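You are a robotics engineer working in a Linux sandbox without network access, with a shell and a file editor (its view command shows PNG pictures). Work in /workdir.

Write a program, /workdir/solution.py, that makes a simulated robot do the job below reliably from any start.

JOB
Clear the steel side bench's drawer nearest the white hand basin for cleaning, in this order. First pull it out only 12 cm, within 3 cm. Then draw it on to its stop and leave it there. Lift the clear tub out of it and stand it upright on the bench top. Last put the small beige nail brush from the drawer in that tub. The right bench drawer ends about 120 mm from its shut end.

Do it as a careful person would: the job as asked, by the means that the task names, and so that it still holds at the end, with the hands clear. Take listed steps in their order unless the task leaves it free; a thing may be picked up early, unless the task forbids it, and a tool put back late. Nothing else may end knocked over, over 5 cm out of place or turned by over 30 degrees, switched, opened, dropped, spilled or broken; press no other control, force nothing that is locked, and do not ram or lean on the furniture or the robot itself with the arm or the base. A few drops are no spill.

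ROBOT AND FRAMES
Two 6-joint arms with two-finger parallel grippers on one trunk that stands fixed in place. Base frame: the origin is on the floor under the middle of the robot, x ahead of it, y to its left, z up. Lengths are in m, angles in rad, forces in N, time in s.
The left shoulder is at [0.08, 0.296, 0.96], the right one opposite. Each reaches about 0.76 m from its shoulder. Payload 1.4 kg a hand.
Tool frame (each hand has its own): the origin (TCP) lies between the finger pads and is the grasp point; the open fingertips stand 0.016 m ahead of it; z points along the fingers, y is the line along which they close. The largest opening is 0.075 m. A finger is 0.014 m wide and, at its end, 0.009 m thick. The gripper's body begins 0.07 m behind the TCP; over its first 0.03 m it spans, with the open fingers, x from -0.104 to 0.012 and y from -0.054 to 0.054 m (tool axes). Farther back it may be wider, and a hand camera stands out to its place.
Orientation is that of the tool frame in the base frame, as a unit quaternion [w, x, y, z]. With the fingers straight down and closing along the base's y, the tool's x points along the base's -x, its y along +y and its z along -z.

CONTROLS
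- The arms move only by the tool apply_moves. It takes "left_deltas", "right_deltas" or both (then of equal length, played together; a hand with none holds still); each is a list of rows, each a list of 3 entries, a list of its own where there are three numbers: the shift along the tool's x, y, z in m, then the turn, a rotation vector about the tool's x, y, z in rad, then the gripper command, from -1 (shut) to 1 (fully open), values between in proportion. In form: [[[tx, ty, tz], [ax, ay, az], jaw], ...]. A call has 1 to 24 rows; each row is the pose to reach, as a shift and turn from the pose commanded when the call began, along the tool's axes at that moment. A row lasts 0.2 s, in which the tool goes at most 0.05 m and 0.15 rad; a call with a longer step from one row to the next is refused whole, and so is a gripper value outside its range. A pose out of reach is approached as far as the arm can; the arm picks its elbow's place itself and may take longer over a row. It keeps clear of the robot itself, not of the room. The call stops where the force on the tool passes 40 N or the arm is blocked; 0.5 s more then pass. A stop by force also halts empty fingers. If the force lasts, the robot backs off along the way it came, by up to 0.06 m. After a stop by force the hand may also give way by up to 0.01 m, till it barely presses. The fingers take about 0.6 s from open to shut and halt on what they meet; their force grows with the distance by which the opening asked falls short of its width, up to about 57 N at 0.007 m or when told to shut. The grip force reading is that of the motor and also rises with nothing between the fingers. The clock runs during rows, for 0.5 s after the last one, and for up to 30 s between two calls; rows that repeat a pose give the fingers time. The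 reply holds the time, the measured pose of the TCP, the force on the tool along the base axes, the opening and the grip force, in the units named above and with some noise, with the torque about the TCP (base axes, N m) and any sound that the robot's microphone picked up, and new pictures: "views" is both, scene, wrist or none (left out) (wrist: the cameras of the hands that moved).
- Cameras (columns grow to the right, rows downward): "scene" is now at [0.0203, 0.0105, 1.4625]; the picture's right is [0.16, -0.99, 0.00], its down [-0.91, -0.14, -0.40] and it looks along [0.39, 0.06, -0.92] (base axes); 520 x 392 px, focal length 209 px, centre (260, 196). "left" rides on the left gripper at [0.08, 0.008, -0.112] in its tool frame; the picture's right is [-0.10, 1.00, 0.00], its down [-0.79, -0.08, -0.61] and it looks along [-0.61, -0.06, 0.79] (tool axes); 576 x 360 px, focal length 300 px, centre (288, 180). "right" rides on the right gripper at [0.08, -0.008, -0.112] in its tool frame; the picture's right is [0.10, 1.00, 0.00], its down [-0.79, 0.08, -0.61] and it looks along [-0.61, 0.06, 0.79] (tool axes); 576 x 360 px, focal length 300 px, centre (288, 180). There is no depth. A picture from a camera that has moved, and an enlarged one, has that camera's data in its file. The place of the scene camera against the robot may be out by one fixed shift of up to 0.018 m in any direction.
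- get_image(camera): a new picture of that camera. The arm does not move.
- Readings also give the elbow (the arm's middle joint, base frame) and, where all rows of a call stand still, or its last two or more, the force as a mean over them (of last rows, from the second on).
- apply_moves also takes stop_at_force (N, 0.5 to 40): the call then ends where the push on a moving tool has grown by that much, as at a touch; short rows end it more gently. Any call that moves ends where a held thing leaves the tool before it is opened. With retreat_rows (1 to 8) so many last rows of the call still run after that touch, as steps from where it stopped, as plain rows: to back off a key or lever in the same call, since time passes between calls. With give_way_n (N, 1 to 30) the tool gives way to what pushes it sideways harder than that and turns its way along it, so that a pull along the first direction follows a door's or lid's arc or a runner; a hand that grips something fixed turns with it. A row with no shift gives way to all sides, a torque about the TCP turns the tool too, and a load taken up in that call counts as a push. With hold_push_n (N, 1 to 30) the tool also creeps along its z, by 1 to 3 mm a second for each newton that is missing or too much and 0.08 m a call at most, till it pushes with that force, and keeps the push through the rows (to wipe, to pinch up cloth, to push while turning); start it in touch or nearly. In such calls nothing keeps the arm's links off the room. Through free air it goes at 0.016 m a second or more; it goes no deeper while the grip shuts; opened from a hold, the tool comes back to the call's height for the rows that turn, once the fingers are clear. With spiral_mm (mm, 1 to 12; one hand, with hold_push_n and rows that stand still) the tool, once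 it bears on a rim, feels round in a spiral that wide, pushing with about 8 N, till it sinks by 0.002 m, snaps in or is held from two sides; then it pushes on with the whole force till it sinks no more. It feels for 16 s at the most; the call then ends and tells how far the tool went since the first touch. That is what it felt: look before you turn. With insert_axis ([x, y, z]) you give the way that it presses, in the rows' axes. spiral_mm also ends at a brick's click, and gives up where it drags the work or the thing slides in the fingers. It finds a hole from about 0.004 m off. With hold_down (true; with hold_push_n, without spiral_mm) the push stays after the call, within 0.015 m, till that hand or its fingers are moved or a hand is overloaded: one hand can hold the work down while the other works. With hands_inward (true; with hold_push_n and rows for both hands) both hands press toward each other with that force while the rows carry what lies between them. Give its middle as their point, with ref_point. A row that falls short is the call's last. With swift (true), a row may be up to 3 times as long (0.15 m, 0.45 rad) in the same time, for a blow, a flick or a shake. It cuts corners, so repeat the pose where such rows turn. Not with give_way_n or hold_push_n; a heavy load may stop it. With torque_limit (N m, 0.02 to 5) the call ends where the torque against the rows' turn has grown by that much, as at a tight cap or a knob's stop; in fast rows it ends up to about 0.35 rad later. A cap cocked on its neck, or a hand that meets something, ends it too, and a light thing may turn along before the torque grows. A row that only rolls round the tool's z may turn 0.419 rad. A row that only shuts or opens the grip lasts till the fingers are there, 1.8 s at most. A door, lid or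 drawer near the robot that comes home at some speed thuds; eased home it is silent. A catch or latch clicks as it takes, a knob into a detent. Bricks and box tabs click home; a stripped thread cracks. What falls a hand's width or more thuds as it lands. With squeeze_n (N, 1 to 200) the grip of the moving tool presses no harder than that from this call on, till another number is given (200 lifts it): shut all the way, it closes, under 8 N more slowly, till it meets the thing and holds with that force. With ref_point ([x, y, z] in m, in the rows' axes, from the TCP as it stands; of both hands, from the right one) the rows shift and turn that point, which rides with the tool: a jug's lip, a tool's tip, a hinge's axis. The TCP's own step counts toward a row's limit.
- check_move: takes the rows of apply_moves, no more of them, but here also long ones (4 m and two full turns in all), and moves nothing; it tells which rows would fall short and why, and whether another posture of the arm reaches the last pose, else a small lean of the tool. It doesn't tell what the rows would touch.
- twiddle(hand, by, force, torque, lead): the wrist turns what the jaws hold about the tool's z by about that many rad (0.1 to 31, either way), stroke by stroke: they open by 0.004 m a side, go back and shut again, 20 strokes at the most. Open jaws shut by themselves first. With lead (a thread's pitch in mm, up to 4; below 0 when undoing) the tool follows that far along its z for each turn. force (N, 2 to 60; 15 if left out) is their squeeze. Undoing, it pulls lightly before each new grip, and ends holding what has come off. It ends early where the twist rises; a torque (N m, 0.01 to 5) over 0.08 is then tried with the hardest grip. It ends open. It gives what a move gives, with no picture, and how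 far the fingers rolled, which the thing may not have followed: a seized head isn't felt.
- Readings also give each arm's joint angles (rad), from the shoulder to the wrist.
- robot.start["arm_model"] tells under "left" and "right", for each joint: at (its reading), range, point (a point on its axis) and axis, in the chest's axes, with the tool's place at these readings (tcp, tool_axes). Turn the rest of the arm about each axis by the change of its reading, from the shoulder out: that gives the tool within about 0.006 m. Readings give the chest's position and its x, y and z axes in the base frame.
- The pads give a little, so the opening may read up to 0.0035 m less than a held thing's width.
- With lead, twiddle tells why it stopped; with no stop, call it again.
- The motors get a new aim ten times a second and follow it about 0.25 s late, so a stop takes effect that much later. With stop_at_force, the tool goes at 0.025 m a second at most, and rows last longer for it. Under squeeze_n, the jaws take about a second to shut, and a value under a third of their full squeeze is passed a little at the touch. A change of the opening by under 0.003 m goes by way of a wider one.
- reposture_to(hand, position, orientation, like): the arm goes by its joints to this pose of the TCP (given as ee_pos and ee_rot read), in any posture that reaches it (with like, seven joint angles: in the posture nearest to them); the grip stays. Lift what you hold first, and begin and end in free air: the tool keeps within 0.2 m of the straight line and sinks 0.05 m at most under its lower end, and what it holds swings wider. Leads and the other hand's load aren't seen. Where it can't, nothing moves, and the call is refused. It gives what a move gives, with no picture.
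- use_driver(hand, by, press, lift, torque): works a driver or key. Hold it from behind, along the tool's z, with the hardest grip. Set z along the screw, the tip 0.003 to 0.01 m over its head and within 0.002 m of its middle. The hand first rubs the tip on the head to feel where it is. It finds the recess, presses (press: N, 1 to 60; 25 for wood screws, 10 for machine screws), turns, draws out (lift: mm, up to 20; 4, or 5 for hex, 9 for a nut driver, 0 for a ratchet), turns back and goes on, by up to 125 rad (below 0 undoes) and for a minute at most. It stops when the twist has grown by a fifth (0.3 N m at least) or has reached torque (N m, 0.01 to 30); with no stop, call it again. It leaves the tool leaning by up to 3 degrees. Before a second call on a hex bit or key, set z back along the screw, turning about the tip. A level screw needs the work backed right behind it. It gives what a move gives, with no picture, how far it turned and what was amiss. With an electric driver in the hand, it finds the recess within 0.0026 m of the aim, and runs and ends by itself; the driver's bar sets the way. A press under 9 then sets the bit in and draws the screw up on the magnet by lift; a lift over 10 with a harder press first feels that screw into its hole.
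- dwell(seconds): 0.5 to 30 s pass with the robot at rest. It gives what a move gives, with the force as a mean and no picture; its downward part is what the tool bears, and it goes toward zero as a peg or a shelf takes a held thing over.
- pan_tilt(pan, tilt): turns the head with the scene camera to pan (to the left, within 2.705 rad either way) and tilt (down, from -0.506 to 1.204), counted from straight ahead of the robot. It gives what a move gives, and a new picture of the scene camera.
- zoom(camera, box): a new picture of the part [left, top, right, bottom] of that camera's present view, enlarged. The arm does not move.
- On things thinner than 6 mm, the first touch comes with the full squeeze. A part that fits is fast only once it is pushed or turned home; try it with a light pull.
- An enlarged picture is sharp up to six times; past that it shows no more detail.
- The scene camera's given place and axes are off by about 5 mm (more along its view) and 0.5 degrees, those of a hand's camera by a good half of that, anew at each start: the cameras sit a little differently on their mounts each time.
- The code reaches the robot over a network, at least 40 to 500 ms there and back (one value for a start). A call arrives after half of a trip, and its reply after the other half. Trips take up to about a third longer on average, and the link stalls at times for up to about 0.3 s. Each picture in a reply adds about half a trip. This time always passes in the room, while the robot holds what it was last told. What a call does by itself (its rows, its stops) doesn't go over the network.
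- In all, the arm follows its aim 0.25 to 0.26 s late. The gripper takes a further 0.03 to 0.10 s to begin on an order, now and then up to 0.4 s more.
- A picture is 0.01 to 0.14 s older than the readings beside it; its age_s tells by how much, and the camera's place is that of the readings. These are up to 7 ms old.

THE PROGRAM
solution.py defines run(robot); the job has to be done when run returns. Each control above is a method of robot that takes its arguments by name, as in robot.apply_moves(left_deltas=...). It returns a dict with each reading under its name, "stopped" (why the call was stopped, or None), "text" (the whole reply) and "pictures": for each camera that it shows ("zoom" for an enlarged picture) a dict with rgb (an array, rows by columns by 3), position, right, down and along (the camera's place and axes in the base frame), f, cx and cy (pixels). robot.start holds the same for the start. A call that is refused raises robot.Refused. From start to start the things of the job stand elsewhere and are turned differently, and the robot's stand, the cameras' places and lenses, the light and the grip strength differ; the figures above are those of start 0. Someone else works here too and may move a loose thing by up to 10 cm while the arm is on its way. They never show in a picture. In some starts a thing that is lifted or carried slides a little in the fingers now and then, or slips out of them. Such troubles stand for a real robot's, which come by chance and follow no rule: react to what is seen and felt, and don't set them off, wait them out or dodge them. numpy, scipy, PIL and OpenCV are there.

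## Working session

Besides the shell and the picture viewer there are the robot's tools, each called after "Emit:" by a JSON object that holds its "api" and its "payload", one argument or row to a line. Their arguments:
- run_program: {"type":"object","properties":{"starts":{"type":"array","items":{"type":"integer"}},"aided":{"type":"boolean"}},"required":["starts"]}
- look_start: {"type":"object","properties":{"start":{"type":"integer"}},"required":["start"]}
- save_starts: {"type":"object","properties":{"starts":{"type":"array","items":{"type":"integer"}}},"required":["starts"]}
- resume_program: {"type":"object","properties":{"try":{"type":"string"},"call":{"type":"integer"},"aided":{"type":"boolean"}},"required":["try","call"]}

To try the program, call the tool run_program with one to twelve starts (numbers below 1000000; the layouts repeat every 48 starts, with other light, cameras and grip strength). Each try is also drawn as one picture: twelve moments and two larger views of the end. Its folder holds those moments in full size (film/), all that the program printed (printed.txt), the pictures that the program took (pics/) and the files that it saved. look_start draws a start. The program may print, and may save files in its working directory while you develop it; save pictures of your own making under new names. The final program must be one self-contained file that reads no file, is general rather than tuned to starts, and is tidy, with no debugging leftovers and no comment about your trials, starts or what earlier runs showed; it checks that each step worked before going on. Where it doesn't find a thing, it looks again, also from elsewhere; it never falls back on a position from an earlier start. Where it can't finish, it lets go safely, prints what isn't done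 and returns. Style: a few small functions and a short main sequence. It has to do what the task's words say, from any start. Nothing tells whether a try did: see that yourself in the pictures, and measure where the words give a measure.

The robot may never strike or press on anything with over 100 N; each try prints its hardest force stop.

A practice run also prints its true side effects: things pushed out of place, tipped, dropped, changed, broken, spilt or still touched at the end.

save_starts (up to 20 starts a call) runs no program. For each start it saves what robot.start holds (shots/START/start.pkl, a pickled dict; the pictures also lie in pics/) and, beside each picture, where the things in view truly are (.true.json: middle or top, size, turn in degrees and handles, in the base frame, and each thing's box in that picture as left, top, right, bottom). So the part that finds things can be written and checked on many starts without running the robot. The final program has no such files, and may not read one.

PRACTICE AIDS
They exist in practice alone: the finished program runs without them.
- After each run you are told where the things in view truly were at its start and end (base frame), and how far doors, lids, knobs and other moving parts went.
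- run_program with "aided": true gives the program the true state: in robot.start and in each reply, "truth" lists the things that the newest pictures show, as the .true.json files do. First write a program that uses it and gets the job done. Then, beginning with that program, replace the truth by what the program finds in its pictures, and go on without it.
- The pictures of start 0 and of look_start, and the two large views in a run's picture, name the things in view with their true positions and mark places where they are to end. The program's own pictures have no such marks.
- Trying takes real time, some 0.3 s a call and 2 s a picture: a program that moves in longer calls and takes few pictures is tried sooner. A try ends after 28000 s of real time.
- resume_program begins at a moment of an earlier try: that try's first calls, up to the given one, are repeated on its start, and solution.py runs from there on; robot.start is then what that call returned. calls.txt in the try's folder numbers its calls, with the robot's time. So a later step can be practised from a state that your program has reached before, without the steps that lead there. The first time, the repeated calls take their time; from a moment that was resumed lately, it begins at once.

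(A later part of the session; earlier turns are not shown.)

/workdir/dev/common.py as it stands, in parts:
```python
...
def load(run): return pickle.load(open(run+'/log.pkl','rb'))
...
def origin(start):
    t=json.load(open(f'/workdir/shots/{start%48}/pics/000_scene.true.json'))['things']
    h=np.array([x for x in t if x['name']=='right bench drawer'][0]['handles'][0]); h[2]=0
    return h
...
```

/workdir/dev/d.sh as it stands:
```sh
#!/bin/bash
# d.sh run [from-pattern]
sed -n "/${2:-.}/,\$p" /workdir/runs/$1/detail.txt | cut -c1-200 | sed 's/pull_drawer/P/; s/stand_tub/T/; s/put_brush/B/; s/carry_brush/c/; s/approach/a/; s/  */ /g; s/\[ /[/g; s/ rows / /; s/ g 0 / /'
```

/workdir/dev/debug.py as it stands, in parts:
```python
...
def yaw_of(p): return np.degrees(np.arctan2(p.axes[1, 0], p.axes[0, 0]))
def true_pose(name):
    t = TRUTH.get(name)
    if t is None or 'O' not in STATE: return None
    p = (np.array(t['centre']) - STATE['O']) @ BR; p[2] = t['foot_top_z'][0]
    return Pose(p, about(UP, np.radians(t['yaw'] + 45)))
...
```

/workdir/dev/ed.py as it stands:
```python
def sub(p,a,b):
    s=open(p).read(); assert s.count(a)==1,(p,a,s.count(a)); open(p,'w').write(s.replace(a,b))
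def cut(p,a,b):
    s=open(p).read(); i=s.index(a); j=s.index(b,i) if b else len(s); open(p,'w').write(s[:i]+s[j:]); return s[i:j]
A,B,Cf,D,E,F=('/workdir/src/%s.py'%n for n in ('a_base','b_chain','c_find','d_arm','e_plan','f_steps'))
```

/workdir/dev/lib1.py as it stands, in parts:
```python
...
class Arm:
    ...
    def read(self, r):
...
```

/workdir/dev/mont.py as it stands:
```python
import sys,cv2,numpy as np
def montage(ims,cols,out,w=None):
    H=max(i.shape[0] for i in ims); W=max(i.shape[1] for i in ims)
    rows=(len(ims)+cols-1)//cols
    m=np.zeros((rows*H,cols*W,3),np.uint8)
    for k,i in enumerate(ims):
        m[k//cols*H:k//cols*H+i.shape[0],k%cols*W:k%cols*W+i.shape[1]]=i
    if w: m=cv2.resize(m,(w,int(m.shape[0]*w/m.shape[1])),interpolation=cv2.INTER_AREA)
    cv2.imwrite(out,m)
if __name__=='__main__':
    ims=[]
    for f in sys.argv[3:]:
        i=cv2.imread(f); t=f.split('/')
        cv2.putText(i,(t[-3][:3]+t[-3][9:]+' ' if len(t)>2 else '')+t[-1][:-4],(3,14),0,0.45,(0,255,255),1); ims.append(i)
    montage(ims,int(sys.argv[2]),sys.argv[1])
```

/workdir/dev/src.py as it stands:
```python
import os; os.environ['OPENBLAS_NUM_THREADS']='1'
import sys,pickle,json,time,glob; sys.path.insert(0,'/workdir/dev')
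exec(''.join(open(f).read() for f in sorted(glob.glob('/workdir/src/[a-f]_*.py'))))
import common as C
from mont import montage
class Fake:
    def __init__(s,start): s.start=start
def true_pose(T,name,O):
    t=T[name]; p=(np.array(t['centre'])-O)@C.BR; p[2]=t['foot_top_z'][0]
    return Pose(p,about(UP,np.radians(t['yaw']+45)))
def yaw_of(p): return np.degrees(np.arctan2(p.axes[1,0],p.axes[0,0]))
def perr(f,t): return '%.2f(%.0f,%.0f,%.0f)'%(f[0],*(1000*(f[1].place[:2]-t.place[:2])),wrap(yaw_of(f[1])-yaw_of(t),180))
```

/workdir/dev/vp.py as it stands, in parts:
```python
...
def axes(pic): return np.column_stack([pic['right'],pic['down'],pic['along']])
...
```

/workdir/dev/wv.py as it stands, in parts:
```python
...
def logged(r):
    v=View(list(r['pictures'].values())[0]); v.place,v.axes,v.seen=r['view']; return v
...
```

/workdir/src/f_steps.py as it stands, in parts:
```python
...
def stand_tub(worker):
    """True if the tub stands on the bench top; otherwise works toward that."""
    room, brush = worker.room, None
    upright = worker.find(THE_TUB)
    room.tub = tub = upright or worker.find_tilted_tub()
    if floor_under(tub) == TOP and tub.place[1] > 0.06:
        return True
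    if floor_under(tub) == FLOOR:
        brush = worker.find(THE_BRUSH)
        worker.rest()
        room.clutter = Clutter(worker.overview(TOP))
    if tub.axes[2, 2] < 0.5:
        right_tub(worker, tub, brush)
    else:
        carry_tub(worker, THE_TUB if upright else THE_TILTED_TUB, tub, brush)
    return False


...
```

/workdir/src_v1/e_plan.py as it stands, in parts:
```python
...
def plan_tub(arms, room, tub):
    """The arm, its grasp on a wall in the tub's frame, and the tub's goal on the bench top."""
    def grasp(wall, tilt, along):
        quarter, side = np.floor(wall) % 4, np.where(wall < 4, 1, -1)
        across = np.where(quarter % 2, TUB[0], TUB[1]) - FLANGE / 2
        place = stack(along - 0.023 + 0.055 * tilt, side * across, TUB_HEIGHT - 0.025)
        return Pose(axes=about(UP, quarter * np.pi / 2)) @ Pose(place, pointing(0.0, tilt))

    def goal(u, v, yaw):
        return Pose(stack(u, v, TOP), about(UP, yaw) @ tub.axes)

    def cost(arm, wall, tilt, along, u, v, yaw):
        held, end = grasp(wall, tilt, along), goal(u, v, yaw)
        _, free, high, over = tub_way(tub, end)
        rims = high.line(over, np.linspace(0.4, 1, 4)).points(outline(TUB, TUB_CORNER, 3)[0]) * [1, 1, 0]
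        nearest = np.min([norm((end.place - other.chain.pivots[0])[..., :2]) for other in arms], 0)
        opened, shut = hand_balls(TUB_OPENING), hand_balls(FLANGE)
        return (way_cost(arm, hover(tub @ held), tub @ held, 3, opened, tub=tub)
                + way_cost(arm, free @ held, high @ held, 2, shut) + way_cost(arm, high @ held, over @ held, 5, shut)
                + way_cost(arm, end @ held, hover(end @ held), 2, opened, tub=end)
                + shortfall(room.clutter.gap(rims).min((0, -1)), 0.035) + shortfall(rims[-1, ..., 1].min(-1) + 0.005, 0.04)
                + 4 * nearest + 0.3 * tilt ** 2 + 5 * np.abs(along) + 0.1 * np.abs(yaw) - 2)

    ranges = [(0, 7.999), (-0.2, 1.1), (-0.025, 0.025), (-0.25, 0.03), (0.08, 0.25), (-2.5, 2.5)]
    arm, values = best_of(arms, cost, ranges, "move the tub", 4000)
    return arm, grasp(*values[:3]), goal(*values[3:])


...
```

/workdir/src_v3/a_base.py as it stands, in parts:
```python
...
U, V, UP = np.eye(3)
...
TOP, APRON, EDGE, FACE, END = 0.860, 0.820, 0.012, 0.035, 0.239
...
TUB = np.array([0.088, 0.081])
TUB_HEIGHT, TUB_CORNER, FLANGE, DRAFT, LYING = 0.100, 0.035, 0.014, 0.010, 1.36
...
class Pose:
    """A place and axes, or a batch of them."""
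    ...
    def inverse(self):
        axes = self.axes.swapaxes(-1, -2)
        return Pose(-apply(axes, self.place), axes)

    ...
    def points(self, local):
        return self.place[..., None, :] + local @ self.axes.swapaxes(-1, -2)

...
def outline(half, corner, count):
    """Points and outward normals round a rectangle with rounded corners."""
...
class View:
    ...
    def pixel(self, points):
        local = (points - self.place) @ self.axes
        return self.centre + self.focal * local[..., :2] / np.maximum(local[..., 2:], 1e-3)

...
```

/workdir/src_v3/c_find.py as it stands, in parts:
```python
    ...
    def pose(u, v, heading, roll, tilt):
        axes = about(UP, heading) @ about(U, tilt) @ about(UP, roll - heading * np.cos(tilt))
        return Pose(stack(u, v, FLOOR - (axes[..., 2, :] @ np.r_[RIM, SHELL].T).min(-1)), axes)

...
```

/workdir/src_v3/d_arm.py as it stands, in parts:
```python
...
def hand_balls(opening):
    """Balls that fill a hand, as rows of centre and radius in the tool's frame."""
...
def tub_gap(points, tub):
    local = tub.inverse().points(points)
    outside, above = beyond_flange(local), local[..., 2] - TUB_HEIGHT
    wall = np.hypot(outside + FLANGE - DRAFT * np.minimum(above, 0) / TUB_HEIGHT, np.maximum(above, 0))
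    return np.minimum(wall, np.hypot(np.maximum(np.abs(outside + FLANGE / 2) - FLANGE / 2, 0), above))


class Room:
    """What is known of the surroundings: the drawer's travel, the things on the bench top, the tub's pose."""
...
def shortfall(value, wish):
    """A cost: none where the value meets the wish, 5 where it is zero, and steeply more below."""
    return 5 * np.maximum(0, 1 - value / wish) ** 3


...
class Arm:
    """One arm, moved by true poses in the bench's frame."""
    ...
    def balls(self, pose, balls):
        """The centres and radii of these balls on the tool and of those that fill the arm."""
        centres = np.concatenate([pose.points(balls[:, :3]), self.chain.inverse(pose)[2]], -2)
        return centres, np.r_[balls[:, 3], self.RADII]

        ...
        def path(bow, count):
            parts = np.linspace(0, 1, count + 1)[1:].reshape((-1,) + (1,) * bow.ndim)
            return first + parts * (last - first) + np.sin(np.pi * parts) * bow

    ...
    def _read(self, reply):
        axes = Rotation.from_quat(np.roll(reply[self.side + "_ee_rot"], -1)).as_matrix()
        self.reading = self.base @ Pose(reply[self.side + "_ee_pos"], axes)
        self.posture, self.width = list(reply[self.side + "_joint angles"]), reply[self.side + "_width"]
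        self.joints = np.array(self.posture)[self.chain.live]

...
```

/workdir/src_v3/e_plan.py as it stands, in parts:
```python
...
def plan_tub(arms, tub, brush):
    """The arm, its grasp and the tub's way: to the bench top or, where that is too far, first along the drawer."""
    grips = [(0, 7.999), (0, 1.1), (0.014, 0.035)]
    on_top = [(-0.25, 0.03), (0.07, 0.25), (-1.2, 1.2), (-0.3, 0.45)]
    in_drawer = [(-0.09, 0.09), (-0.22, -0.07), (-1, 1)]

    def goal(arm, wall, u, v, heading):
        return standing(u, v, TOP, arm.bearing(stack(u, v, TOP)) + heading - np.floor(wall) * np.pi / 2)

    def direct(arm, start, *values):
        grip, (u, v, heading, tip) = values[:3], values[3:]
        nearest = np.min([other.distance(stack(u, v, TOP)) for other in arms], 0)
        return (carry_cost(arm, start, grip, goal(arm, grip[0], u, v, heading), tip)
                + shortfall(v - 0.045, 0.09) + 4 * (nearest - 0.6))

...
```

```bash
cd /workdir; grep -h -B3 'FAILED.*left the tool' runs/0{17,18,19,20,21,25}_*/detail.txt | grep '#' | cut -c1-150; cat > /tmp/e.py <<'EOF'
exec(open('/workdir/dev/ed.py').read())
sub(E,"(-0.25, 0.03), (0.07, 0.25)","(-0.25, 0.03), (0.08, 0.25)")
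sub(F,"tub.place[1] > 0.06","tub.place[1] > 0.05")
EOF
python3 /tmp/e.py; timeout 560 python3 dev/t5.py 025_start92 025_start38 025_start50 025_start88 025_start68 | grep -v 'brush\|release\|None\|^        gap' | cut -c1-220
```

```text
  214 #79 put_brush.lift l rows 2 f [ 0  1 -1] w 0.0349 g 51  at [-0.106 -0.236  0.712] lag [ 2 -1  7] 0 | in hand [26 -2  0] foot 0.681 tilt 2
  217 #80 put_brush.move l rows 14 f [-1 -1 -4] w 0.0349 g 51  at [-0.116 -0.208  0.808] lag [ 5  2 11] 2 | in hand [24 -2  1] foot 0.777 tilt 3
  121 #53 stand_tub.take r rows 5 f [-1 -2  2] w 0.0170 g 54  at [ 0.021 -0.117  0.771] lag [-3 -1 -6] 1 | in hand [ 34 -72  23] foot 0.680 tilt 1
  123 #54 stand_tub.lift r rows 6 f [ 1  0 -2] w 0.0000 g 42  at [ 0.015 -0.123  0.797] lag [ 4  6 12] 2 
  221 #84 put_brush.carry_brush.lift r rows 2 f [-1  0  0] w 0.0355 g 57  at [-0.    -0.247  0.708] lag [0 1 8] 0 | in hand [28  3 -2] foot 0.681 tilt
  131 #53 stand_tub.lift r rows 6 f [ 0  1 -6] w 0.0167 g 52  at [ 0.081 -0.25   0.787] lag [ 7 12 21] 4 | in hand [36 84 20] foot 0.677 tilt 7
  132 #54 stand_tub.move r rows 3 f [ 0  0 -3] w 0.0167 g 53  at [ 0.087 -0.235  0.79 ] lag [ 8 12 13] 5 | in hand [37 83 21] foot 0.693 tilt 3
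  210 #74 stand_tub.lift r rows 6 f [ 0  1 -6] w 0.0167 g 52  at [ 0.085 -0.269  0.784] lag [10 17 25] 5 | in hand [38 77 14] foot 0.677 tilt 7
  212 #75 stand_tub.move r rows 4 f [-2 -2 -1] w 0.0167 g 52  at [ 0.093 -0.25   0.787] lag [10 15 16] 5 | in hand [37 77 14] foot 0.698 tilt 2
  440 #133 put_brush.carry_brush.lift r rows 3 f [ 1  5 -3] w 0.0355 g 57  at [-0.063 -0.165  0.711] lag [-2 -2 11] 1 | in hand [29  1  7] foot 0.683 
  157 #54 stand_tub.lift r rows 6 f [ 0  0 -6] w 0.0169 g 57  at [ 0.083 -0.269  0.778] lag [10 14 22] 4 | in hand [28 74 19] foot 0.676 tilt 8
  159 #55 stand_tub.move r rows 4 f [-1 -4 -1] w 0.0169 g 57  at [ 0.093 -0.247  0.785] lag [ 9 14 11] 5 | in hand [28 74 19] foot 0.700 tilt 2
  285 #105 put_brush.carry_brush.lift r rows 3 f [ 3  9 -5] w 0.0352 g 57  at [-0.066 -0.162  0.714] lag [1 5 9] 1 | in hand [27  0  7] foot 0.686 til
  153 #57 stand_tub.carry_tub.lift l rows 6 f [ 4  1 -5] w 0.0169 g 51  at [ 0.059 -0.193  0.781] lag [ 8 -1 24] 2 | in hand [44 79 15] foot 0.678 til
  154 #58 stand_tub.carry_tub.move l rows 2 f [-4 -2 -1] w 0.0168 g 51  at [ 0.062 -0.192  0.783] lag [15  0 27] 5 | in hand [44 77 15] foot 0.678 til
  120 #55 stand_tub.carry_tub.lift l rows 6 f [ 5  2 -5] w 0.0167 g 52  at [ 0.03  -0.098  0.772] lag [ 9  0 27] 3 | in hand [33 74 13] foot 0.677 til
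  122 #56 stand_tub.carry_tub.move l rows 10 f [-1  0 -3] w 0.0167 g 52  at [ 0.042 -0.169  0.783] lag [10 -5 20] 3 | in hand [49 76 25] foot 0.680 ti
  258 #108 put_brush.carry_brush.lift r rows 3 f [ 1  3 -3] w 0.0329 g 54  at [-0.102 -0.176  0.711] lag [ 3  3 10] 1 | in hand [33 -1  3] foot 0.684 
  226 #82 stand_tub.carry_tub.lift r rows 6 f [ 0 -1 -5] w 0.0170 g 55  at [ 0.024 -0.237  0.785] lag [ 7 12 23] 3 | in hand [39 69 20] foot 0.677 til
  227 #83 stand_tub.carry_tub.move r rows 3 f [-2 -7 -1] w 0.0170 g 55  at [ 0.029 -0.225  0.79 ] lag [ 8 16 16] 5 | in hand [39 68 19] foot 0.691 til
92 [-0.66 -0.45] [ 0.046 -0.173] -160 [-0.134 -0.153] 141
    tub r [3956.7   19.2] [2.703, 1.1, 0.014, -0.051, 0.08, 0.588, 0.403] 8s
    tub r [139.1   4.8] [-0.018, -0.087, -0.195, 0.183, 0.96, 0.014, -0.084, 0.081, -0.421, 0.45] 7s
    tub r [1858.     5.1] [-0.011, -0.086, -0.684, 3.21, 2.317, 0.953, 0.015, -0.014] 18s
       pick gap 21(b32) spare 18 play 0.72(j1) | high gap 31(b33) spare 18 play 0.74(j2) | down gap 21(b32) spare 47 play 0.80(j4) | up gap 14(b33) spare 61 play 0.75(j4) | rim 24
    tub r [1937.9   11.2] [5.475, 0.924, 0.015, -0.225, 0.102, -0.367, 0.338] 8s
    tub r [138.1   6.6] [-0.014, -0.082, -0.451, 0.242, 0.877, 0.02, -0.1, 0.08, -0.45, 0.448] 8s
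    tub r [764.    6.4] [0.01, -0.146, -0.639, 3.117, 5.655, 0.691, 0.034, -0.012] 17s
       pick gap 17(b28) spare 22 play 0.79(j1) | high gap 24(b33) spare 41 play 0.93(j1) | down gap 17(b28) spare 55 play 0.96(j1) | up gap 47(b0) spare 74 play 1.11(j3) | rim 70
    tub r [2524.     4.3] [5.908, 0.979, 0.014, -0.067, 0.08, -0.424, 0.45] 6s
    tub r [163.1   6. ] [0.022, -0.14, 0.034, -0.263, 0.992, 0.014, -0.057, 0.08, 0.342, 0.45] 7s
    tub r [1023.6    6. ] [-0.003, -0.099, 0.77, 2.509, 5.832, 0.72, 0.029, -0.002] 17s
       pick gap 15(b32) spare 93 play 1.02(j4) | high gap 128(b39) spare 45 play 1.02(j4) | down gap 13(b11) spare 29 play 0.88(j2) | up gap 65(b1) spare 66 play 1.06(j4) | rim 30
38 [-0.46 -0.45] [ 0.09  -0.173] 178 [-0.091 -0.101] -160
    tub r [46.8  3.9] [6.626, 0.663, 0.032, -0.126, 0.08, -0.445, 0.409] 7s
    tub r [5.5 4. ] [0.059, -0.136, -0.996, 0.535, 0.817, 0.021, -0.125, 0.08, -0.45, 0.297] 8s
    tub r [4.5 4.1] [0.038, -0.168, -1.0, 2.578, 6.235, 0.646, 0.035, -0.009] 17s
       pick gap 14(b18) spare 127 play 0.96(j4) | high gap 122(b39) spare 59 play 0.51(j3) | down gap 15(b19) spare 37 play 0.97(j2) | up gap 63(b1) spare 49 play 1.08(j2) | rim 13
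50 [-0.41 -0.5 ] [ 0.074 -0.107] 78 [-0.114 -0.216] 125
    tub l [3. 6.] [7.225, 1.022, 0.015, -0.113, 0.08, 0.668, 0.136] 6s
    tub l [3. 4.] [0.016, -0.12, -0.331, 0.169, 0.745, 0.025, -0.125, 0.081, 0.613, 0.26] 6s
    tub r [2.9 2.9] [-0.013, -0.099, -0.06, 1.588, 0.099, 0.629, 0.034, -0.006] 15s
       pick gap 12(b32) spare 64 play 0.91(j1) | high gap 99(b39) spare 25 play 0.83(j2) | down gap 17(b19) spare 44 play 0.70(j4) | up gap 68(b1) spare 38 play 0.63(j4) | rim 20
88 [-0.51 -0.5 ] [ 0.076 -0.172] -173 [-0.11  -0.237] -37
    tub r [382.2   6.4] [6.747, 0.948, 0.014, -0.117, 0.08, -0.434, 0.43] 7s
    tub r [8.4 6.1] [-0.062, -0.083, 0.169, 0.974, 0.911, 0.014, -0.113, 0.08, -0.373, 0.443] 8s
    tub r [38.7  6.1] [-0.015, -0.113, -0.855, 2.139, 6.598, 0.464, 0.035, 0.007] 18s
       pick gap 10(b18) spare 106 play 0.83(j4) | high gap 123(b39) spare 51 play 0.83(j4) | down gap 15(b19) spare 31 play 0.90(j2) | up gap 67(b1) spare 64 play 1.05(j4) | rim 9
    drag r [0.8 0. ] [0.579, 0.0, -0.0] 2s
[0.025 0.027 0.   ]
68 [-0.51 -0.5 ] [ 0.044 -0.066] 165 [-0.026 -0.237] 6
    tub r [80.   6.3] [7.778, 1.1, 0.014, -0.095, 0.086, -0.4, 0.342] 6s
    tub r [4.6 3.8] [-0.055, -0.084, 0.013, 0.423, 0.931, 0.014, -0.106, 0.08, -0.317, 0.45] 7s
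    tub r [7.  3.8] [0.001, -0.09, -0.935, 2.77, 3.64, 0.877, 0.024, -0.011] 17s
       pick gap 18(b28) spare 24 play 0.76(j1) | high gap 58(b17) spare 60 play 0.98(j1) | down gap 18(b28) spare 78 play 1.01(j1) | up gap 20(b33) spare 105 play 1.03(j4) | rim 35
    tub r [26.4  3.4] [3.874, 0.948, 0.015, -0.103, 0.083, 0.443, 0.45] 6s
    tub r [3.9 3.6] [0.03, -0.107, 0.123, -0.534, 0.931, 0.014, -0.119, 0.081, 0.314, 0.448] 7s
    tub r [4.3 3.6] [0.007, -0.103, 0.338, 1.495, 3.719, 0.626, 0.035, -0.005] 18s
       pick gap 16(b32) spare 83 play 1.02(j1) | high gap 119(b39) spare 45 play 1.01(j3) | down gap 13(b10) spare 30 play 0.89(j2) | up gap 65(b0) spare 64 play 1.04(j4) | rim 40
```

```bash
cd /workdir; cat dev/wv.py | head -30; python3 - <<'EOF'
import pickle
for r in ('025_start88','025_start38','025_start50','025_start92'):
    L=pickle.load(open('/workdir/runs/%s/log.pkl'%r,'rb'))
    print(r,[(i,n) for i,(n,x) in enumerate(L) if 'view' in x][-4:])
EOF
```

```text
"""wv.py cols scale run:idx,idx ... ; overlay of matched edges on logged views; no idx lists them"""
exec(open('/workdir/dev/src.py').read())
def logged(r):
    v=View(list(r['pictures'].values())[0]); v.place,v.axes,v.seen=r['view']; return v
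def out_at(L,i):
    o=0
    for n,r in L[:i+1]:
        t=C.tr(r).get('right bench drawer')
        if t: o=t['now']
    return o
def draw(v,edges,segs=True):
    im=v.rgb[:,:,::-1].copy(); im=(255*(im/255.)**0.8).astype(np.uint8); im[v.seen==0]//=2
    if segs:
        rays,_=v.segments(25)
        for a,b in v.pixel(v.place+rays): cv2.line(im,a.astype(int).tolist(),b.astype(int).tolist(),(255,128,0),1)
    for a,b in edges:
        P=a+np.linspace(0,1,300)[:,None]*(b-a); P=P[(P-v.place)@v.axes[:,2]>0.02]
        for p in v.pixel(P):
            if np.abs(p).max()<2000: cv2.circle(im,np.rint(p).astype(int).tolist(),1,(0,0,255),-1)
    return im
if __name__=='__main__':
    ims=[]
    for spec in sys.argv[3:]:
        run,_,idx=spec.partition(':'); L=C.load('runs/'+run)
        if not idx: print(run,[(i,n.split('.')[0][:10],list(r['pictures'])[0][0]) for i,(n,r) in enumerate(L) if 'view' in r]); continue
        for i in map(int,idx.split(',')):
            im=draw(logged(L[i][1]),visible_edges(logged(L[i][1]).place,out_at(L,i))); cv2.putText(im,'%s #%d'%(run,i),(3,14),0,0.5,(0,255,255),1)
            ims.append(cv2.resize(im,None,fx=float(sys.argv[2]),fy=float(sys.argv[2]),interpolation=cv2.INTER_AREA))
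    if ims: montage(ims,int(sys.argv[1]),'view/a.png')
025_start88 [(186, 'put_brush.stand_tub.find.overview.look._enlarged'), (187, 'put_brush.find.overview.look._enlarged'), (188, 'put_brush.find.overview.look._enlarged'), (189, 'pull_drawer.overview.look._enlarged')]
025_start38 [(100, 'put_brush.stand_tub.find.overview.look._enlarged'), (101, 'put_brush.find.overview.look._enlarged'), (102, 'put_brush.find.overview.look._enlarged'), (103, 'pull_drawer.overview.look._enlarged')]
025_start50 [(140, 'put_brush.stand_tub.find.overview.look._enlarged'), (141, 'put_brush.find.overview.look._enlarged'), (142, 'put_brush.find.overview.look._enlarged'), (143, 'pull_drawer.overview.look._enlarged')]
025_start92 [(102, 'stand_tub.find.overview.look._enlarged'), (103, 'stand_tub.find.overview.look._enlarged'), (104, 'stand_tub.find.overview.look._enlarged'), (105, 'stand_tub.find.overview.look._enlarged')]
```

```bash
cd /workdir; python3 - <<'EOF'
import pickle,sys,cv2
sys.path.insert(0,'dev')
from mont import montage
ims=[]
for r,i in (('025_start88',188),('025_start38',102),('025_start50',142),('025_start92',105)):
    L=pickle.load(open('/workdir/runs/%s/log.pkl'%r,'rb'))
    im=list(L[i][1]['pictures'].values())[0]['rgb'][:,:,::-1].copy(); cv2.putText(im,r,(3,14),0,0.5,(0,255,255),1); ims.append(im)
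montage(ims,2,'view/a.png')
EOF
```

```text
(no output)
```

View /workdir/view/a.png

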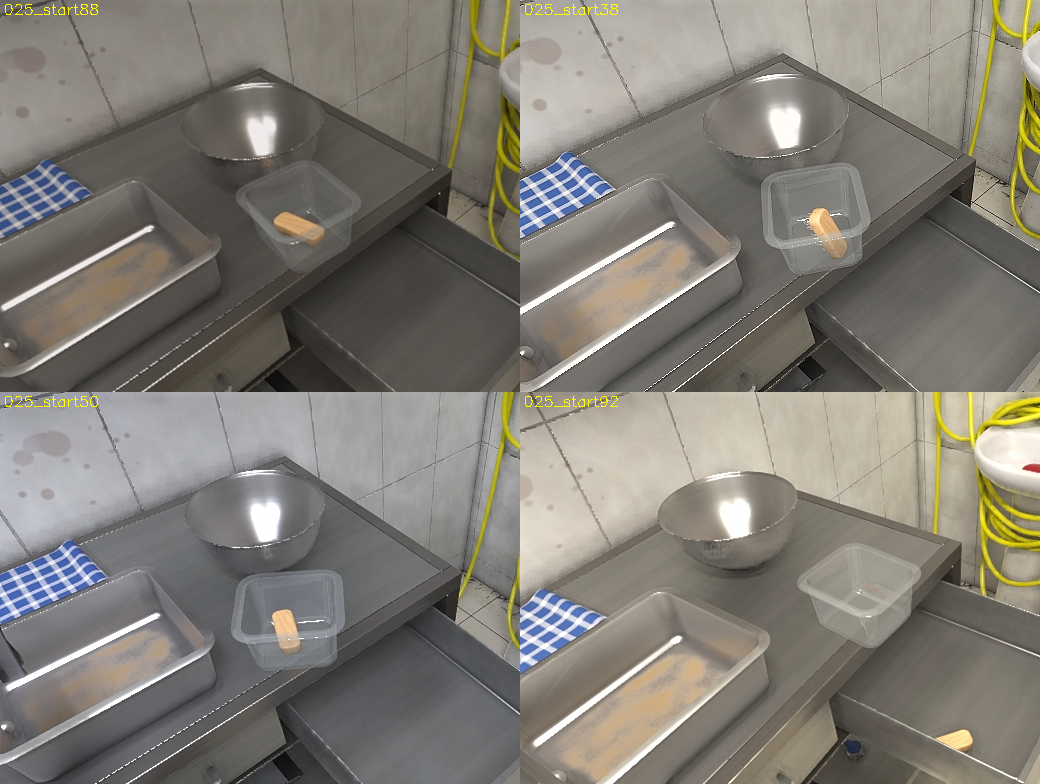

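```bash
cd /workdir; cat > /tmp/e.py <<'EOF'
exec(open('/workdir/dev/ed.py').read())
sub(E,"(-0.25, 0.03), (0.08, 0.25)","(-0.25, 0.03), (0.07, 0.25)")
sub(E,"shortfall(v - 0.045, 0.09)","shortfall(v - 0.06, 0.065)")
sub(F,"tub.place[1] > 0.05","tub.place[1] > EDGE + (0.03 if worker.mishaps else 0.05)")
EOF
python3 /tmp/e.py; for s in 47 88 61; do dev/d.sh 025_start$s 'carry_brush.take' | grep -v ' reg \|reposture\|rest.travel\|plan_survey\|find' | tail -11 | cut -c1-175; echo; done
```

```text
 327 #109 B.c.move l 14 f [0 0 -2] w 0.0369 g 53 at [-0.086 -0.155 0.815] lag [5 -2 14] 2 | in hand [6 -4 12] foot 0.786 tilt 2
 330 #110 B.c.move l 9 f [-4 0 -1] w 0.0369 g 53 at [-0.082 -0.155 0.945] lag [1 -2 -1] 0 | in hand [4 0 12] foot 0.918 tilt 0
 330 search travel 5.6 [0.503, -0.197, 0.607, -0.409, -0.572, 0.52]
 343 #113 B.c.travel l 1 f [-7 -4 -3] w 0.0367 g 53 at [-0.099 0.094 1.018] lag [3 3 2] 1 | in hand [5 -6 10] foot 0.956 tilt 66
 348 #116 B.c.move l 2 f [3 2 2] w 0.0367 g 53 at [-0.095 0.098 1.021] lag [2 2 1] 1 | in hand [2 -2 10] foot 0.960 tilt 66
 351 #117 B.c.move l 11 f [4 3 8] w 0.0364 g 53 at [-0.074 0.113 1.007] lag [-20 -13 -67] 11 | in hand [0 0 9] foot 0.951 tilt 72
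 354 #118 B.c.release l 9 f [5 3 1] w 0.0364 g 53 at [-0.074 0.113 1.01 ] lag [0 0 -3] 0 | in hand [3 0 10] foot 0.951 tilt 72
 356 #119 B.c.release l 5 f [-2 -1 -1] w 0.0504 at [-0.075 0.113 1.009] lag [1 0 -2] 0 
 359 TEXT heard: thud
 359 #120 B.c.move l 12 f [-6 -3 -2] w 0.0504 at [-0.075 0.113 1.103] lag [1 0 -6] 1 
 366 drawer [46.264 0.362] 0.36

 500 search plan_release 2.7 [-0.446, 1.5, 0.514, -0.03, 0.002, 0.118]
 502 #171 B.c.lift r 3 f [1 1 -2] w 0.0352 g 55 at [-0.106 -0.209 0.71 ] lag [1 6 11] 1 | in hand [17 -1 -5] foot 0.684 tilt 5
 506 #172 B.c.move r 13 f [0 0 -2] w 0.0352 g 55 at [-0.074 -0.227 0.804] lag [4 4 12] 2 | in hand [13 1 -4] foot 0.780 tilt 5
 508 #173 B.c.move r 10 f [-1 -2 -3] w 0.0352 g 55 at [-0.071 -0.224 0.931] lag [1 1 11] 2 | in hand [11 6 -4] foot 0.907 tilt 5
 516 #175 B.c.travel r 3 f [1 4 2] w 0.0352 g 55 at [-0.093 0.039 1.068] lag [-1 3 2] 1 | in hand [16 -3 -7] foot 1.004 tilt 51
 520 #178 B.c.move r 1 f [2 7 2] w 0.0352 g 56 at [-0.094 0.042 1.07 ] lag [-2 3 1] 1 | in hand [17 -3 -6] foot 1.006 tilt 53
 523 #179 B.c.move r 11 f [0 0 2] w 0.0352 g 55 at [-0.095 0.045 1. ] lag [-1 1 -9] 0 | in hand [16 -2 -5] foot 0.936 tilt 54
 524 #180 B.c.release r 2 f [-1 -2 0] w 0.0352 g 55 at [-0.094 0.044 1. ] lag [-1 0 0] 0 | in hand [17 -2 -5] foot 0.936 tilt 54
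 526 #181 B.c.release r 5 f [-1 -3 0] w 0.0503 at [-0.094 0.045 1. ] lag [0 0 0] 0 
 529 #182 B.c.move r 12 f [0 -2 -3] w 0.0503 at [-0.093 0.045 1.082] lag [-2 -1 7] 0 
 536 drawer [42.945 0.362] 0.3599

 310 #128 B.c.lift r 3 f [3 5 -5] w 0.0332 g 53 at [-0.116 -0.13 0.71 ] lag [1 5 11] 1 | in hand [17 5 -5] foot 0.682 tilt 101
 314 #129 B.c.move r 14 f [0 2 -2] w 0.0332 g 53 at [-0.095 -0.156 0.806] lag [3 3 12] 2 | in hand [16 7 -4] foot 0.779 tilt 101
 316 #130 B.c.move r 10 f [-3 -3 -3] w 0.0332 g 54 at [-0.092 -0.154 0.932] lag [0 1 10] 1 | in hand [16 6 -4] foot 0.905 tilt 101
 320 #131 B.c.travel r 15 f [0 -9 -1] w 0.0329 g 53 at [-0.133 0.088 1.052] lag [-3 3 4] 1 | in hand [25 13 -7] foot 0.980 tilt 91
 324 #134 B.c.move r 1 f [1 0 2] w 0.0329 g 53 at [-0.137 0.092 1.061] lag [-2 3 -1] 1 | in hand [26 13 -7] foot 0.987 tilt 91
 325 #135 B.c.move r 1 f [-1 -6 0] w 0.0329 g 53 at [-0.136 0.092 1.059] lag [-2 2 -4] 0 | in hand [26 14 -7] foot 0.985 tilt 91
 328 #136 B.c.move r 11 f [0 3 2] w 0.0329 g 53 at [-0.135 0.092 0.983] lag [-3 0 -11] 1 | in hand [26 12 -8] foot 0.910 tilt 91
 329 #137 B.c.release r 2 f [1 4 0] w 0.0329 g 53 at [-0.134 0.092 0.983] lag [-1 0 0] 0 | in hand [27 13 -8] foot 0.909 tilt 91
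 331 #138 B.c.release r 5 f [0 0 -1] w 0.0501 at [-0.133 0.092 0.983] lag [-2 0 0] 0 
 334 #139 B.c.move r 12 f [-1 -8 -3] w 0.0501 at [-0.133 0.094 1.068] lag [-2 -1 5] 0 
 341 drawer [32.346 0.36 ] 0.3598
```

```bash
cd /workdir; dev/d.sh 025_start47 'plan_brush' | grep -v 'reposture\|rest.travel\|plan_survey' | head -42 | cut -c1-175; ls runs/025_start47/film; sed -n '112,122p' runs/025_start47/calls.txt
```

```text
 269 search plan_brush 0.4 [-0.311, -0.008, 0.045, -0.326, 0.007, 0.023]
 269 search plan_brush 0.1 [-0.995, -0.002, 0.502, -0.018, 0.025, 0.022]
 269 search plan_release 1.0 [-0.0, 0.97, 0.007, -0.002, -0.001, 0.067]
 269 search plan_release 4.7 [0.714, 1.5, -0.026, -0.034, -0.027, 0.055]
 293 #98 B.a.survey.travel l 23 f [-5 -1 -1] w 0.0748 at [-0.155 -0.156 0.927] lag [0 0 -2] 1 
 293 reg 133 [-0.2 -0.3 0.2 0.6 1.3 -0.9] [-13. -5. -5.]
 293 find nail brush hand 0.682 0.52 [-0.067 -0.141 0.682] 93 err [-5. -2. 1.] -9 tilt 0
 293 search plan_brush 0.4 [0.271, -0.047, -0.148, 0.296, 0.006, 0.022]
 293 search plan_brush 0.1 [-0.295, -0.001, 0.496, -0.019, 0.024, 0.022]
 293 search plan_release 1.1 [-0.088, 0.92, -0.016, -0.014, -0.015, 0.07]
 293 search plan_release 4.6 [0.757, 1.5, -0.026, -0.034, -0.027, 0.057]
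 304 #100 B.a.survey.travel l 8 f [-10 -1 -3] w 0.0748 at [-0.158 -0.156 0.927] lag [2 2 -3] 1 
 304 reg 131 [-0.2 -0.4 0.1 0.8 1.3 -0.7] [-15. -5. -6.]
 304 find nail brush hand 0.682 0.61 [-0.067 -0.141 0.682] 99 err [-5. -2. 1.] -3 tilt 0
 311 #102 B.a.travel l 20 f [2 0 1] w 0.0597 at [-0.081 -0.159 0.823] lag [-1 1 -8] 1 
 311 reg 91 [-0.2 -0.4 -0.1 0.8 1.3 -0.9] [-13. -5. -7.]
 311 find nail brush hand 0.682 0.75 [-0.063 -0.141 0.682] 102 err [-1. -2. 1.] 0 tilt 0
 311 reg 171 [-0.4 -0.2 -0.2] [-3. 6. -0.]
 311 find nail brush head 0.682 0.18 [-0.045 -0.141 0.682] 0 err [17. -2. 1.] 78 tilt 0
 315 #105 B.a.move l 2 f [-12 0 1] w 0.0597 at [-0.083 -0.158 0.814] lag [0 1 -7] 1 
 319 #106 B.a.move l 14 f [2 0 0] w 0.0597 at [-0.065 -0.146 0.708] lag [-1 0 -7] 0 
 321 #107 B.c.take l 5 f [-1 0 2] w 0.0369 g 53 at [-0.064 -0.146 0.708] lag [-3 0 -7] 1 | in hand [5 -4 10] foot 0.681 tilt 1
 321 search plan_release 1.1 [-0.053, 0.981, -0.023, -0.001, -0.018, 0.071]
 324 #108 B.c.lift l 3 f [5 -1 -2] w 0.0369 g 53 at [-0.07 -0.146 0.709] lag [4 0 12] 1 | in hand [5 -4 12] foot 0.681 tilt 1
 327 #109 B.c.move l 14 f [0 0 -2] w 0.0369 g 53 at [-0.086 -0.155 0.815] lag [5 -2 14] 2 | in hand [6 -4 12] foot 0.786 tilt 2
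 330 #110 B.c.move l 9 f [-4 0 -1] w 0.0369 g 53 at [-0.082 -0.155 0.945] lag [1 -2 -1] 0 | in hand [4 0 12] foot 0.918 tilt 0
 330 search travel 5.6 [0.503, -0.197, 0.607, -0.409, -0.572, 0.52]
 343 #113 B.c.travel l 1 f [-7 -4 -3] w 0.0367 g 53 at [-0.099 0.094 1.018] lag [3 3 2] 1 | in hand [5 -6 10] foot 0.956 tilt 66
 343 reg 38 [0.1 -0.8 -0. 1.4 1. -0.9] [-13. -5. -10.]
 343 find clear tub hand 0.86 0.27 [0.206 0.136 0.86 ] 75 err [320. -16. 0.] 40 tilt 0
 343 reg 155 [-0.4 -0.2 -0.2] [-3. 5. -0.]
 343 find clear tub head 0.86 0.23 [-0.114 0.148 0.86 ] 33 err [-0. -4. 0.] -2 tilt 0
 348 #116 B.c.move l 2 f [3 2 2] w 0.0367 g 53 at [-0.095 0.098 1.021] lag [2 2 1] 1 | in hand [2 -2 10] foot 0.960 tilt 66
 351 #117 B.c.move l 11 f [4 3 8] w 0.0364 g 53 at [-0.074 0.113 1.007] lag [-20 -13 -67] 11 | in hand [0 0 9] foot 0.951 tilt 72
 354 #118 B.c.release l 9 f [5 3 1] w 0.0364 g 53 at [-0.074 0.113 1.01 ] lag [0 0 -3] 0 | in hand [3 0 10] foot 0.951 tilt 72
 356 #119 B.c.release l 5 f [-2 -1 -1] w 0.0504 at [-0.075 0.113 1.009] lag [1 0 -2] 0 
 359 TEXT heard: thud
 359 #120 B.c.move l 12 f [-6 -3 -2] w 0.0504 at [-0.075 0.113 1.103] lag [1 0 -6] 1 
 366 reg 215 [-0.4 -0.2 -0.2] [-3. 6. -0.]
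 366 find clear tub head 0.682 0.17 [0.049 -0.033 0.682] 90 err [163. -185. -178.] 55 tilt 0
 366 reg 158 [-0.4 -0.2 -0.2] [-3. 5. -0.]
 366 find clear tub head 0.86 0.54 [-0.114 0.146 0.86 ] 36 err [-0. -6. 0.] 1 tilt 0
00_0s.png
01_17s.png
02_35s.png
03_48s.png
04_69s.png
05_87s.png
06_138s.png
07_166s.png
08_234s.png
09_269s.png
10_330s.png
11_374s.png
112 341.8 s apply_moves
113 343.2 s apply_moves
114 343.5 s get_image
115 345.3 s zoom
116 348.0 s apply_moves
117 351.1 s apply_moves
118 353.8 s apply_moves
119 355.8 s apply_moves
120 359.1 s apply_moves
121 365.0 s apply_moves
122 366.1 s reposture_to
```

```bash
cd /workdir; cat > /tmp/c.py <<'EOF'
exec(open('/workdir/dev/wv.py').read().split("if __name__")[0])
run='runs/025_start47'; L=C.load(run); O=C.origin(47); bench=Pose(*L[-1][1]['bench'])
T=C.tr(L[115][1]); tub=true_pose(T,'clear tub',O); print(tub.place,yaw_of(tub))
ims=[]
for i in (114,115):
    v=logged(L[i][1]); im=(255*(v.rgb[:,:,::-1]/255.)**0.8).astype(np.uint8).copy()
    for p in v.pixel(tub.points(outline(TUB,TUB_CORNER,10)[0]+0.1*UP)): cv2.circle(im,np.rint(p).astype(int).tolist(),1,(0,0,255),-1)
    ims.append(cv2.resize(im,(int(im.shape[1]*400/im.shape[0]),400)))
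montage(ims,2,'view/a.png')
room=Room(bench); arm=Arm(Fake(L[0][1]),'left',room)
arm.correction.error=np.r_[np.radians([0.1,-0.8,0,1.4,1,-0.9]),np.array([-13,-5,-10])/1000]
for i in (116,117):
    arm._read(L[i][1]); c,r=arm.balls(arm.pose,hand_balls(0.036)); g=tub_gap(c,tub)-r
    print(arm.pose.place,arm.pose.axes[:,2],arm.pose.axes[:,0],arm.joints,[(int(k),round(1000*g[k])) for k in np.argsort(g)[:4]], c[-6:])
    b=C.tr(L[i][1])['nail brush']; print(b, tub.inverse().points(((np.array(b['centre'])-O)@C.BR)[None]))
print(arm.chain.limits.T)
EOF
python3 /tmp/c.py
```

```text
[-0.114  0.152  0.86 ] 35.0
[-0.096  0.098  1.022] [ 0.626  0.549 -0.554] [-0.4   -0.384 -0.832] [0.23  0.819 0.77  0.565 1.702 0.14 ] [(0, 50), (2, 58), (1, 60), (4, 66)] [[-0.182  0.023  1.15 ]
 [-0.234 -0.009  1.192]
 [-0.288 -0.042  1.184]
 [-0.341 -0.074  1.176]
 [-0.395 -0.107  1.168]
 [-0.448 -0.14   1.161]]
{'name': 'nail brush', 'centre': [0.686, 0.166, 1.013], 'size': [0.095, 0.036, 0.034], 'yaw': -178.0, 'tilt': 66, 'foot_top_z': [0.96, 1.065]} [[-0.008 -0.056  0.153]]
[-0.074  0.113  1.008] [ 0.7    0.608 -0.374] [-0.243 -0.29  -0.926] [0.23  0.757 1.089 0.103 1.712 0.14 ] [(33, 25), (32, 36), (0, 39), (2, 45)] [[-0.18   0.024  1.111]
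 [-0.238 -0.011  1.139]
 [-0.292 -0.044  1.145]
 [-0.345 -0.077  1.152]
 [-0.399 -0.11   1.158]
 [-0.452 -0.142  1.165]]
{'name': 'nail brush', 'centre': [0.713, 0.163, 1.004], 'size': [0.095, 0.036, 0.034], 'yaw': -171.0, 'tilt': 72, 'foot_top_z': [0.951, 1.056]} [[ 0.019 -0.055  0.144]]
[[-2.583 -1.536  0.035 -1.536  0.035 -2.059]
 [ 3.019  2.059  3.054  1.536  3.107  2.059]]
```

View /workdir/view/a.png

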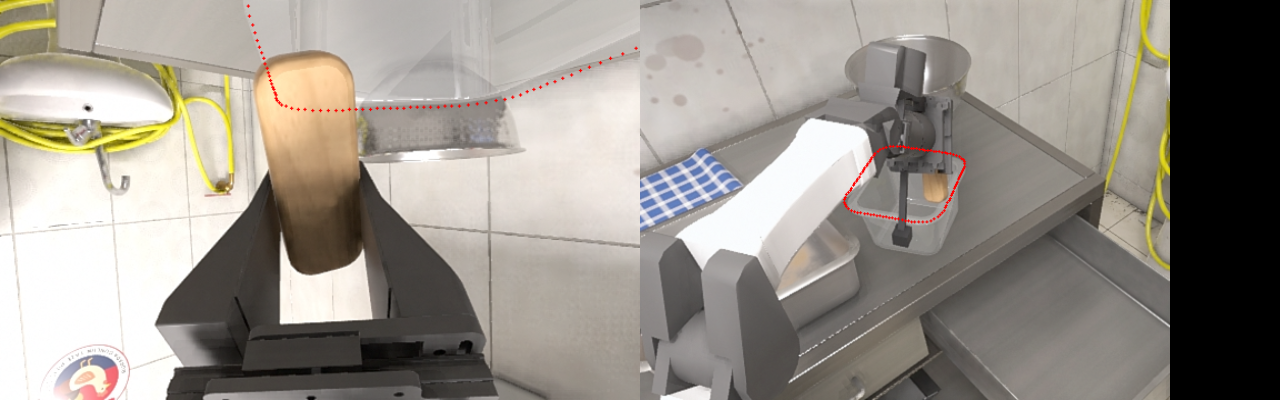

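```bash
cd /workdir; cat dev/tr.py; python3 dev/tr.py 025_start47 'clear tub' 92 121; grep -n 'find clear tub head 0.86' runs/025_start47/detail.txt | tail -5
```

```text
"""tr.py run name [from to]: truth of a thing over the calls"""
exec(open('/workdir/dev/src.py').read())
L=C.load('runs/'+sys.argv[1]); O=C.origin(C.snum(sys.argv[1])); a,b=map(int,sys.argv[3:5]) if len(sys.argv)>3 else (0,999)
for i,(n,r) in enumerate(L):
    T=C.tr(r)
    if a<=i<=b and sys.argv[2] in T:
        t=T[sys.argv[2]]; print(i,n[-22:],np.round((np.array(t['centre'])-O)@C.BR,3),t['foot_top_z'],round(t['yaw']+45),t['tilt'])
92 verview.look._enlarged [-0.098  0.116  0.91 ] [0.86, 0.96] 44 0
93 verview.look._enlarged [-0.098  0.116  0.91 ] [0.86, 0.96] 44 0
94 verview.look._enlarged [-0.098  0.116  0.91 ] [0.86, 0.96] 44 0
95 verview.look._enlarged [-0.098  0.116  0.91 ] [0.86, 0.96] 44 0
96 verview.look._enlarged [-0.098  0.116  0.91 ] [0.86, 0.96] 44 0
97 verview.look._enlarged [-0.098  0.116  0.91 ] [0.86, 0.96] 44 0
98 approach.survey.travel [-0.098  0.116  0.91 ] [0.86, 0.96] 44 0
99 h.approach.survey.look [-0.098  0.116  0.91 ] [0.86, 0.96] 44 0
100 approach.survey.travel [-0.098  0.116  0.91 ] [0.86, 0.96] 44 0
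101 h.approach.survey.look [-0.098  0.116  0.91 ] [0.86, 0.96] 44 0
102 _brush.approach.travel [-0.098  0.116  0.91 ] [0.86, 0.96] 44 0
103 ach.check_unmoved.look [-0.098  0.116  0.91 ] [0.86, 0.96] 44 0
104 verview.look._enlarged [-0.098  0.116  0.91 ] [0.86, 0.96] 44 0
105 ut_brush.approach.move [-0.098  0.116  0.91 ] [0.86, 0.96] 44 0
106 ut_brush.approach.move [-0.098  0.116  0.91 ] [0.86, 0.96] 44 0
107 brush.carry_brush.take [-0.098  0.116  0.91 ] [0.86, 0.96] 44 0
108 brush.carry_brush.lift [-0.098  0.116  0.91 ] [0.86, 0.96] 44 0
109 brush.carry_brush.move [-0.098  0.116  0.91 ] [0.86, 0.96] 44 0
110 brush.carry_brush.move [-0.098  0.116  0.91 ] [0.86, 0.96] 44 0
111 ush.carry_brush.travel [-0.098  0.116  0.91 ] [0.86, 0.96] 44 0
112 ush.carry_brush.travel [-0.109  0.143  0.91 ] [0.86, 0.96] 37 0
113 ush.carry_brush.travel [-0.114  0.152  0.91 ] [0.86, 0.96] 35 0
114 ush.check_unmoved.look [-0.114  0.152  0.91 ] [0.86, 0.96] 35 0
115 verview.look._enlarged [-0.114  0.152  0.91 ] [0.86, 0.96] 35 0
116 brush.carry_brush.move [-0.114  0.152  0.91 ] [0.86, 0.96] 35 0
117 brush.carry_brush.move [-0.114  0.152  0.91 ] [0.86, 0.96] 35 0
118 sh.carry_brush.release [-0.114  0.152  0.91 ] [0.86, 0.96] 35 0
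119 sh.carry_brush.release [-0.114  0.152  0.91 ] [0.86, 0.96] 35 0
120 brush.carry_brush.move [-0.114  0.152  0.91 ] [0.86, 0.96] 35 0
121 .find.rest.rest.travel [-0.114  0.152  0.91 ] [0.86, 0.96] 35 0
88:  176   find clear tub head 0.86 0.22 [0.032 0.054 0.86 ] 90 err [-13. 243. 179.] -77 tilt 0
127:  269   find clear tub head 0.86 0.58 [-0.1   0.11  0.86] 45 err [-2. -6.  0.] 1 tilt 0
131:  269   find clear tub head 0.86 0.58 [-0.1   0.11  0.86] 45 err [-2. -6.  0.] 1 tilt 0
169:  343   find clear tub head 0.86 0.23 [-0.114  0.148  0.86 ] 33 err [-0. -4.  0.] -2 tilt 0
181:  366   find clear tub head 0.86 0.54 [-0.114  0.146  0.86 ] 36 err [-0. -6.  0.] 1 tilt 0
```

```bash
cd /workdir; grep -A3 'search travel' runs/0{19,20,21,24,25}_*/detail.txt | grep -v '^--' | awk '/search travel/{c=$4; f=$1; getline; n=$0; if (n !~ /#/) {getline; n=$0}; split(n,a," "); print f,c,a[4],a[5]}' | sed 's/runs.//; s/.detail.txt.//' | awk '{print $1,$2,$3,$4,$5}' | sort -k2 -n -r | head -50; grep -c 'travel' runs/025_start47/detail.txt
```

```text
025_start92 travel pull_drawer.rest.rest.travel l 
025_start71 travel put_brush.carry_brush.travel l 
025_start63 travel put_brush.carry_brush.travel l 
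025_start47 travel put_brush.carry_brush.travel l 
025_start38 travel put_brush.carry_brush.travel r 
025_start31 travel put_brush.carry_brush.travel r 
024_start9 travel find.rest.rest.travel r 
024_start9 travel find.rest.rest.travel r 
024_start17 travel put_brush.carry_brush.travel r 
024_start1 travel put_brush.carry_brush.travel l 
021_start46 travel put_brush.carry_brush.travel l 
021_start44 travel pull_drawer.rest.rest.travel l 
021_start43 travel put_brush.carry_brush.travel l 
020_start37 travel put_brush.carry_brush.travel r 
020_start37 travel put_brush.carry_brush.travel r 
020_start35 travel put_brush.carry_brush.travel l 
019_start26 travel put_brush.carry_brush.travel l 
019_start23 travel put_brush.carry_brush.travel l 
019_start17 travel put_brush.carry_brush.travel r 
019_start16 travel put_brush.carry_brush.travel l 
18
```

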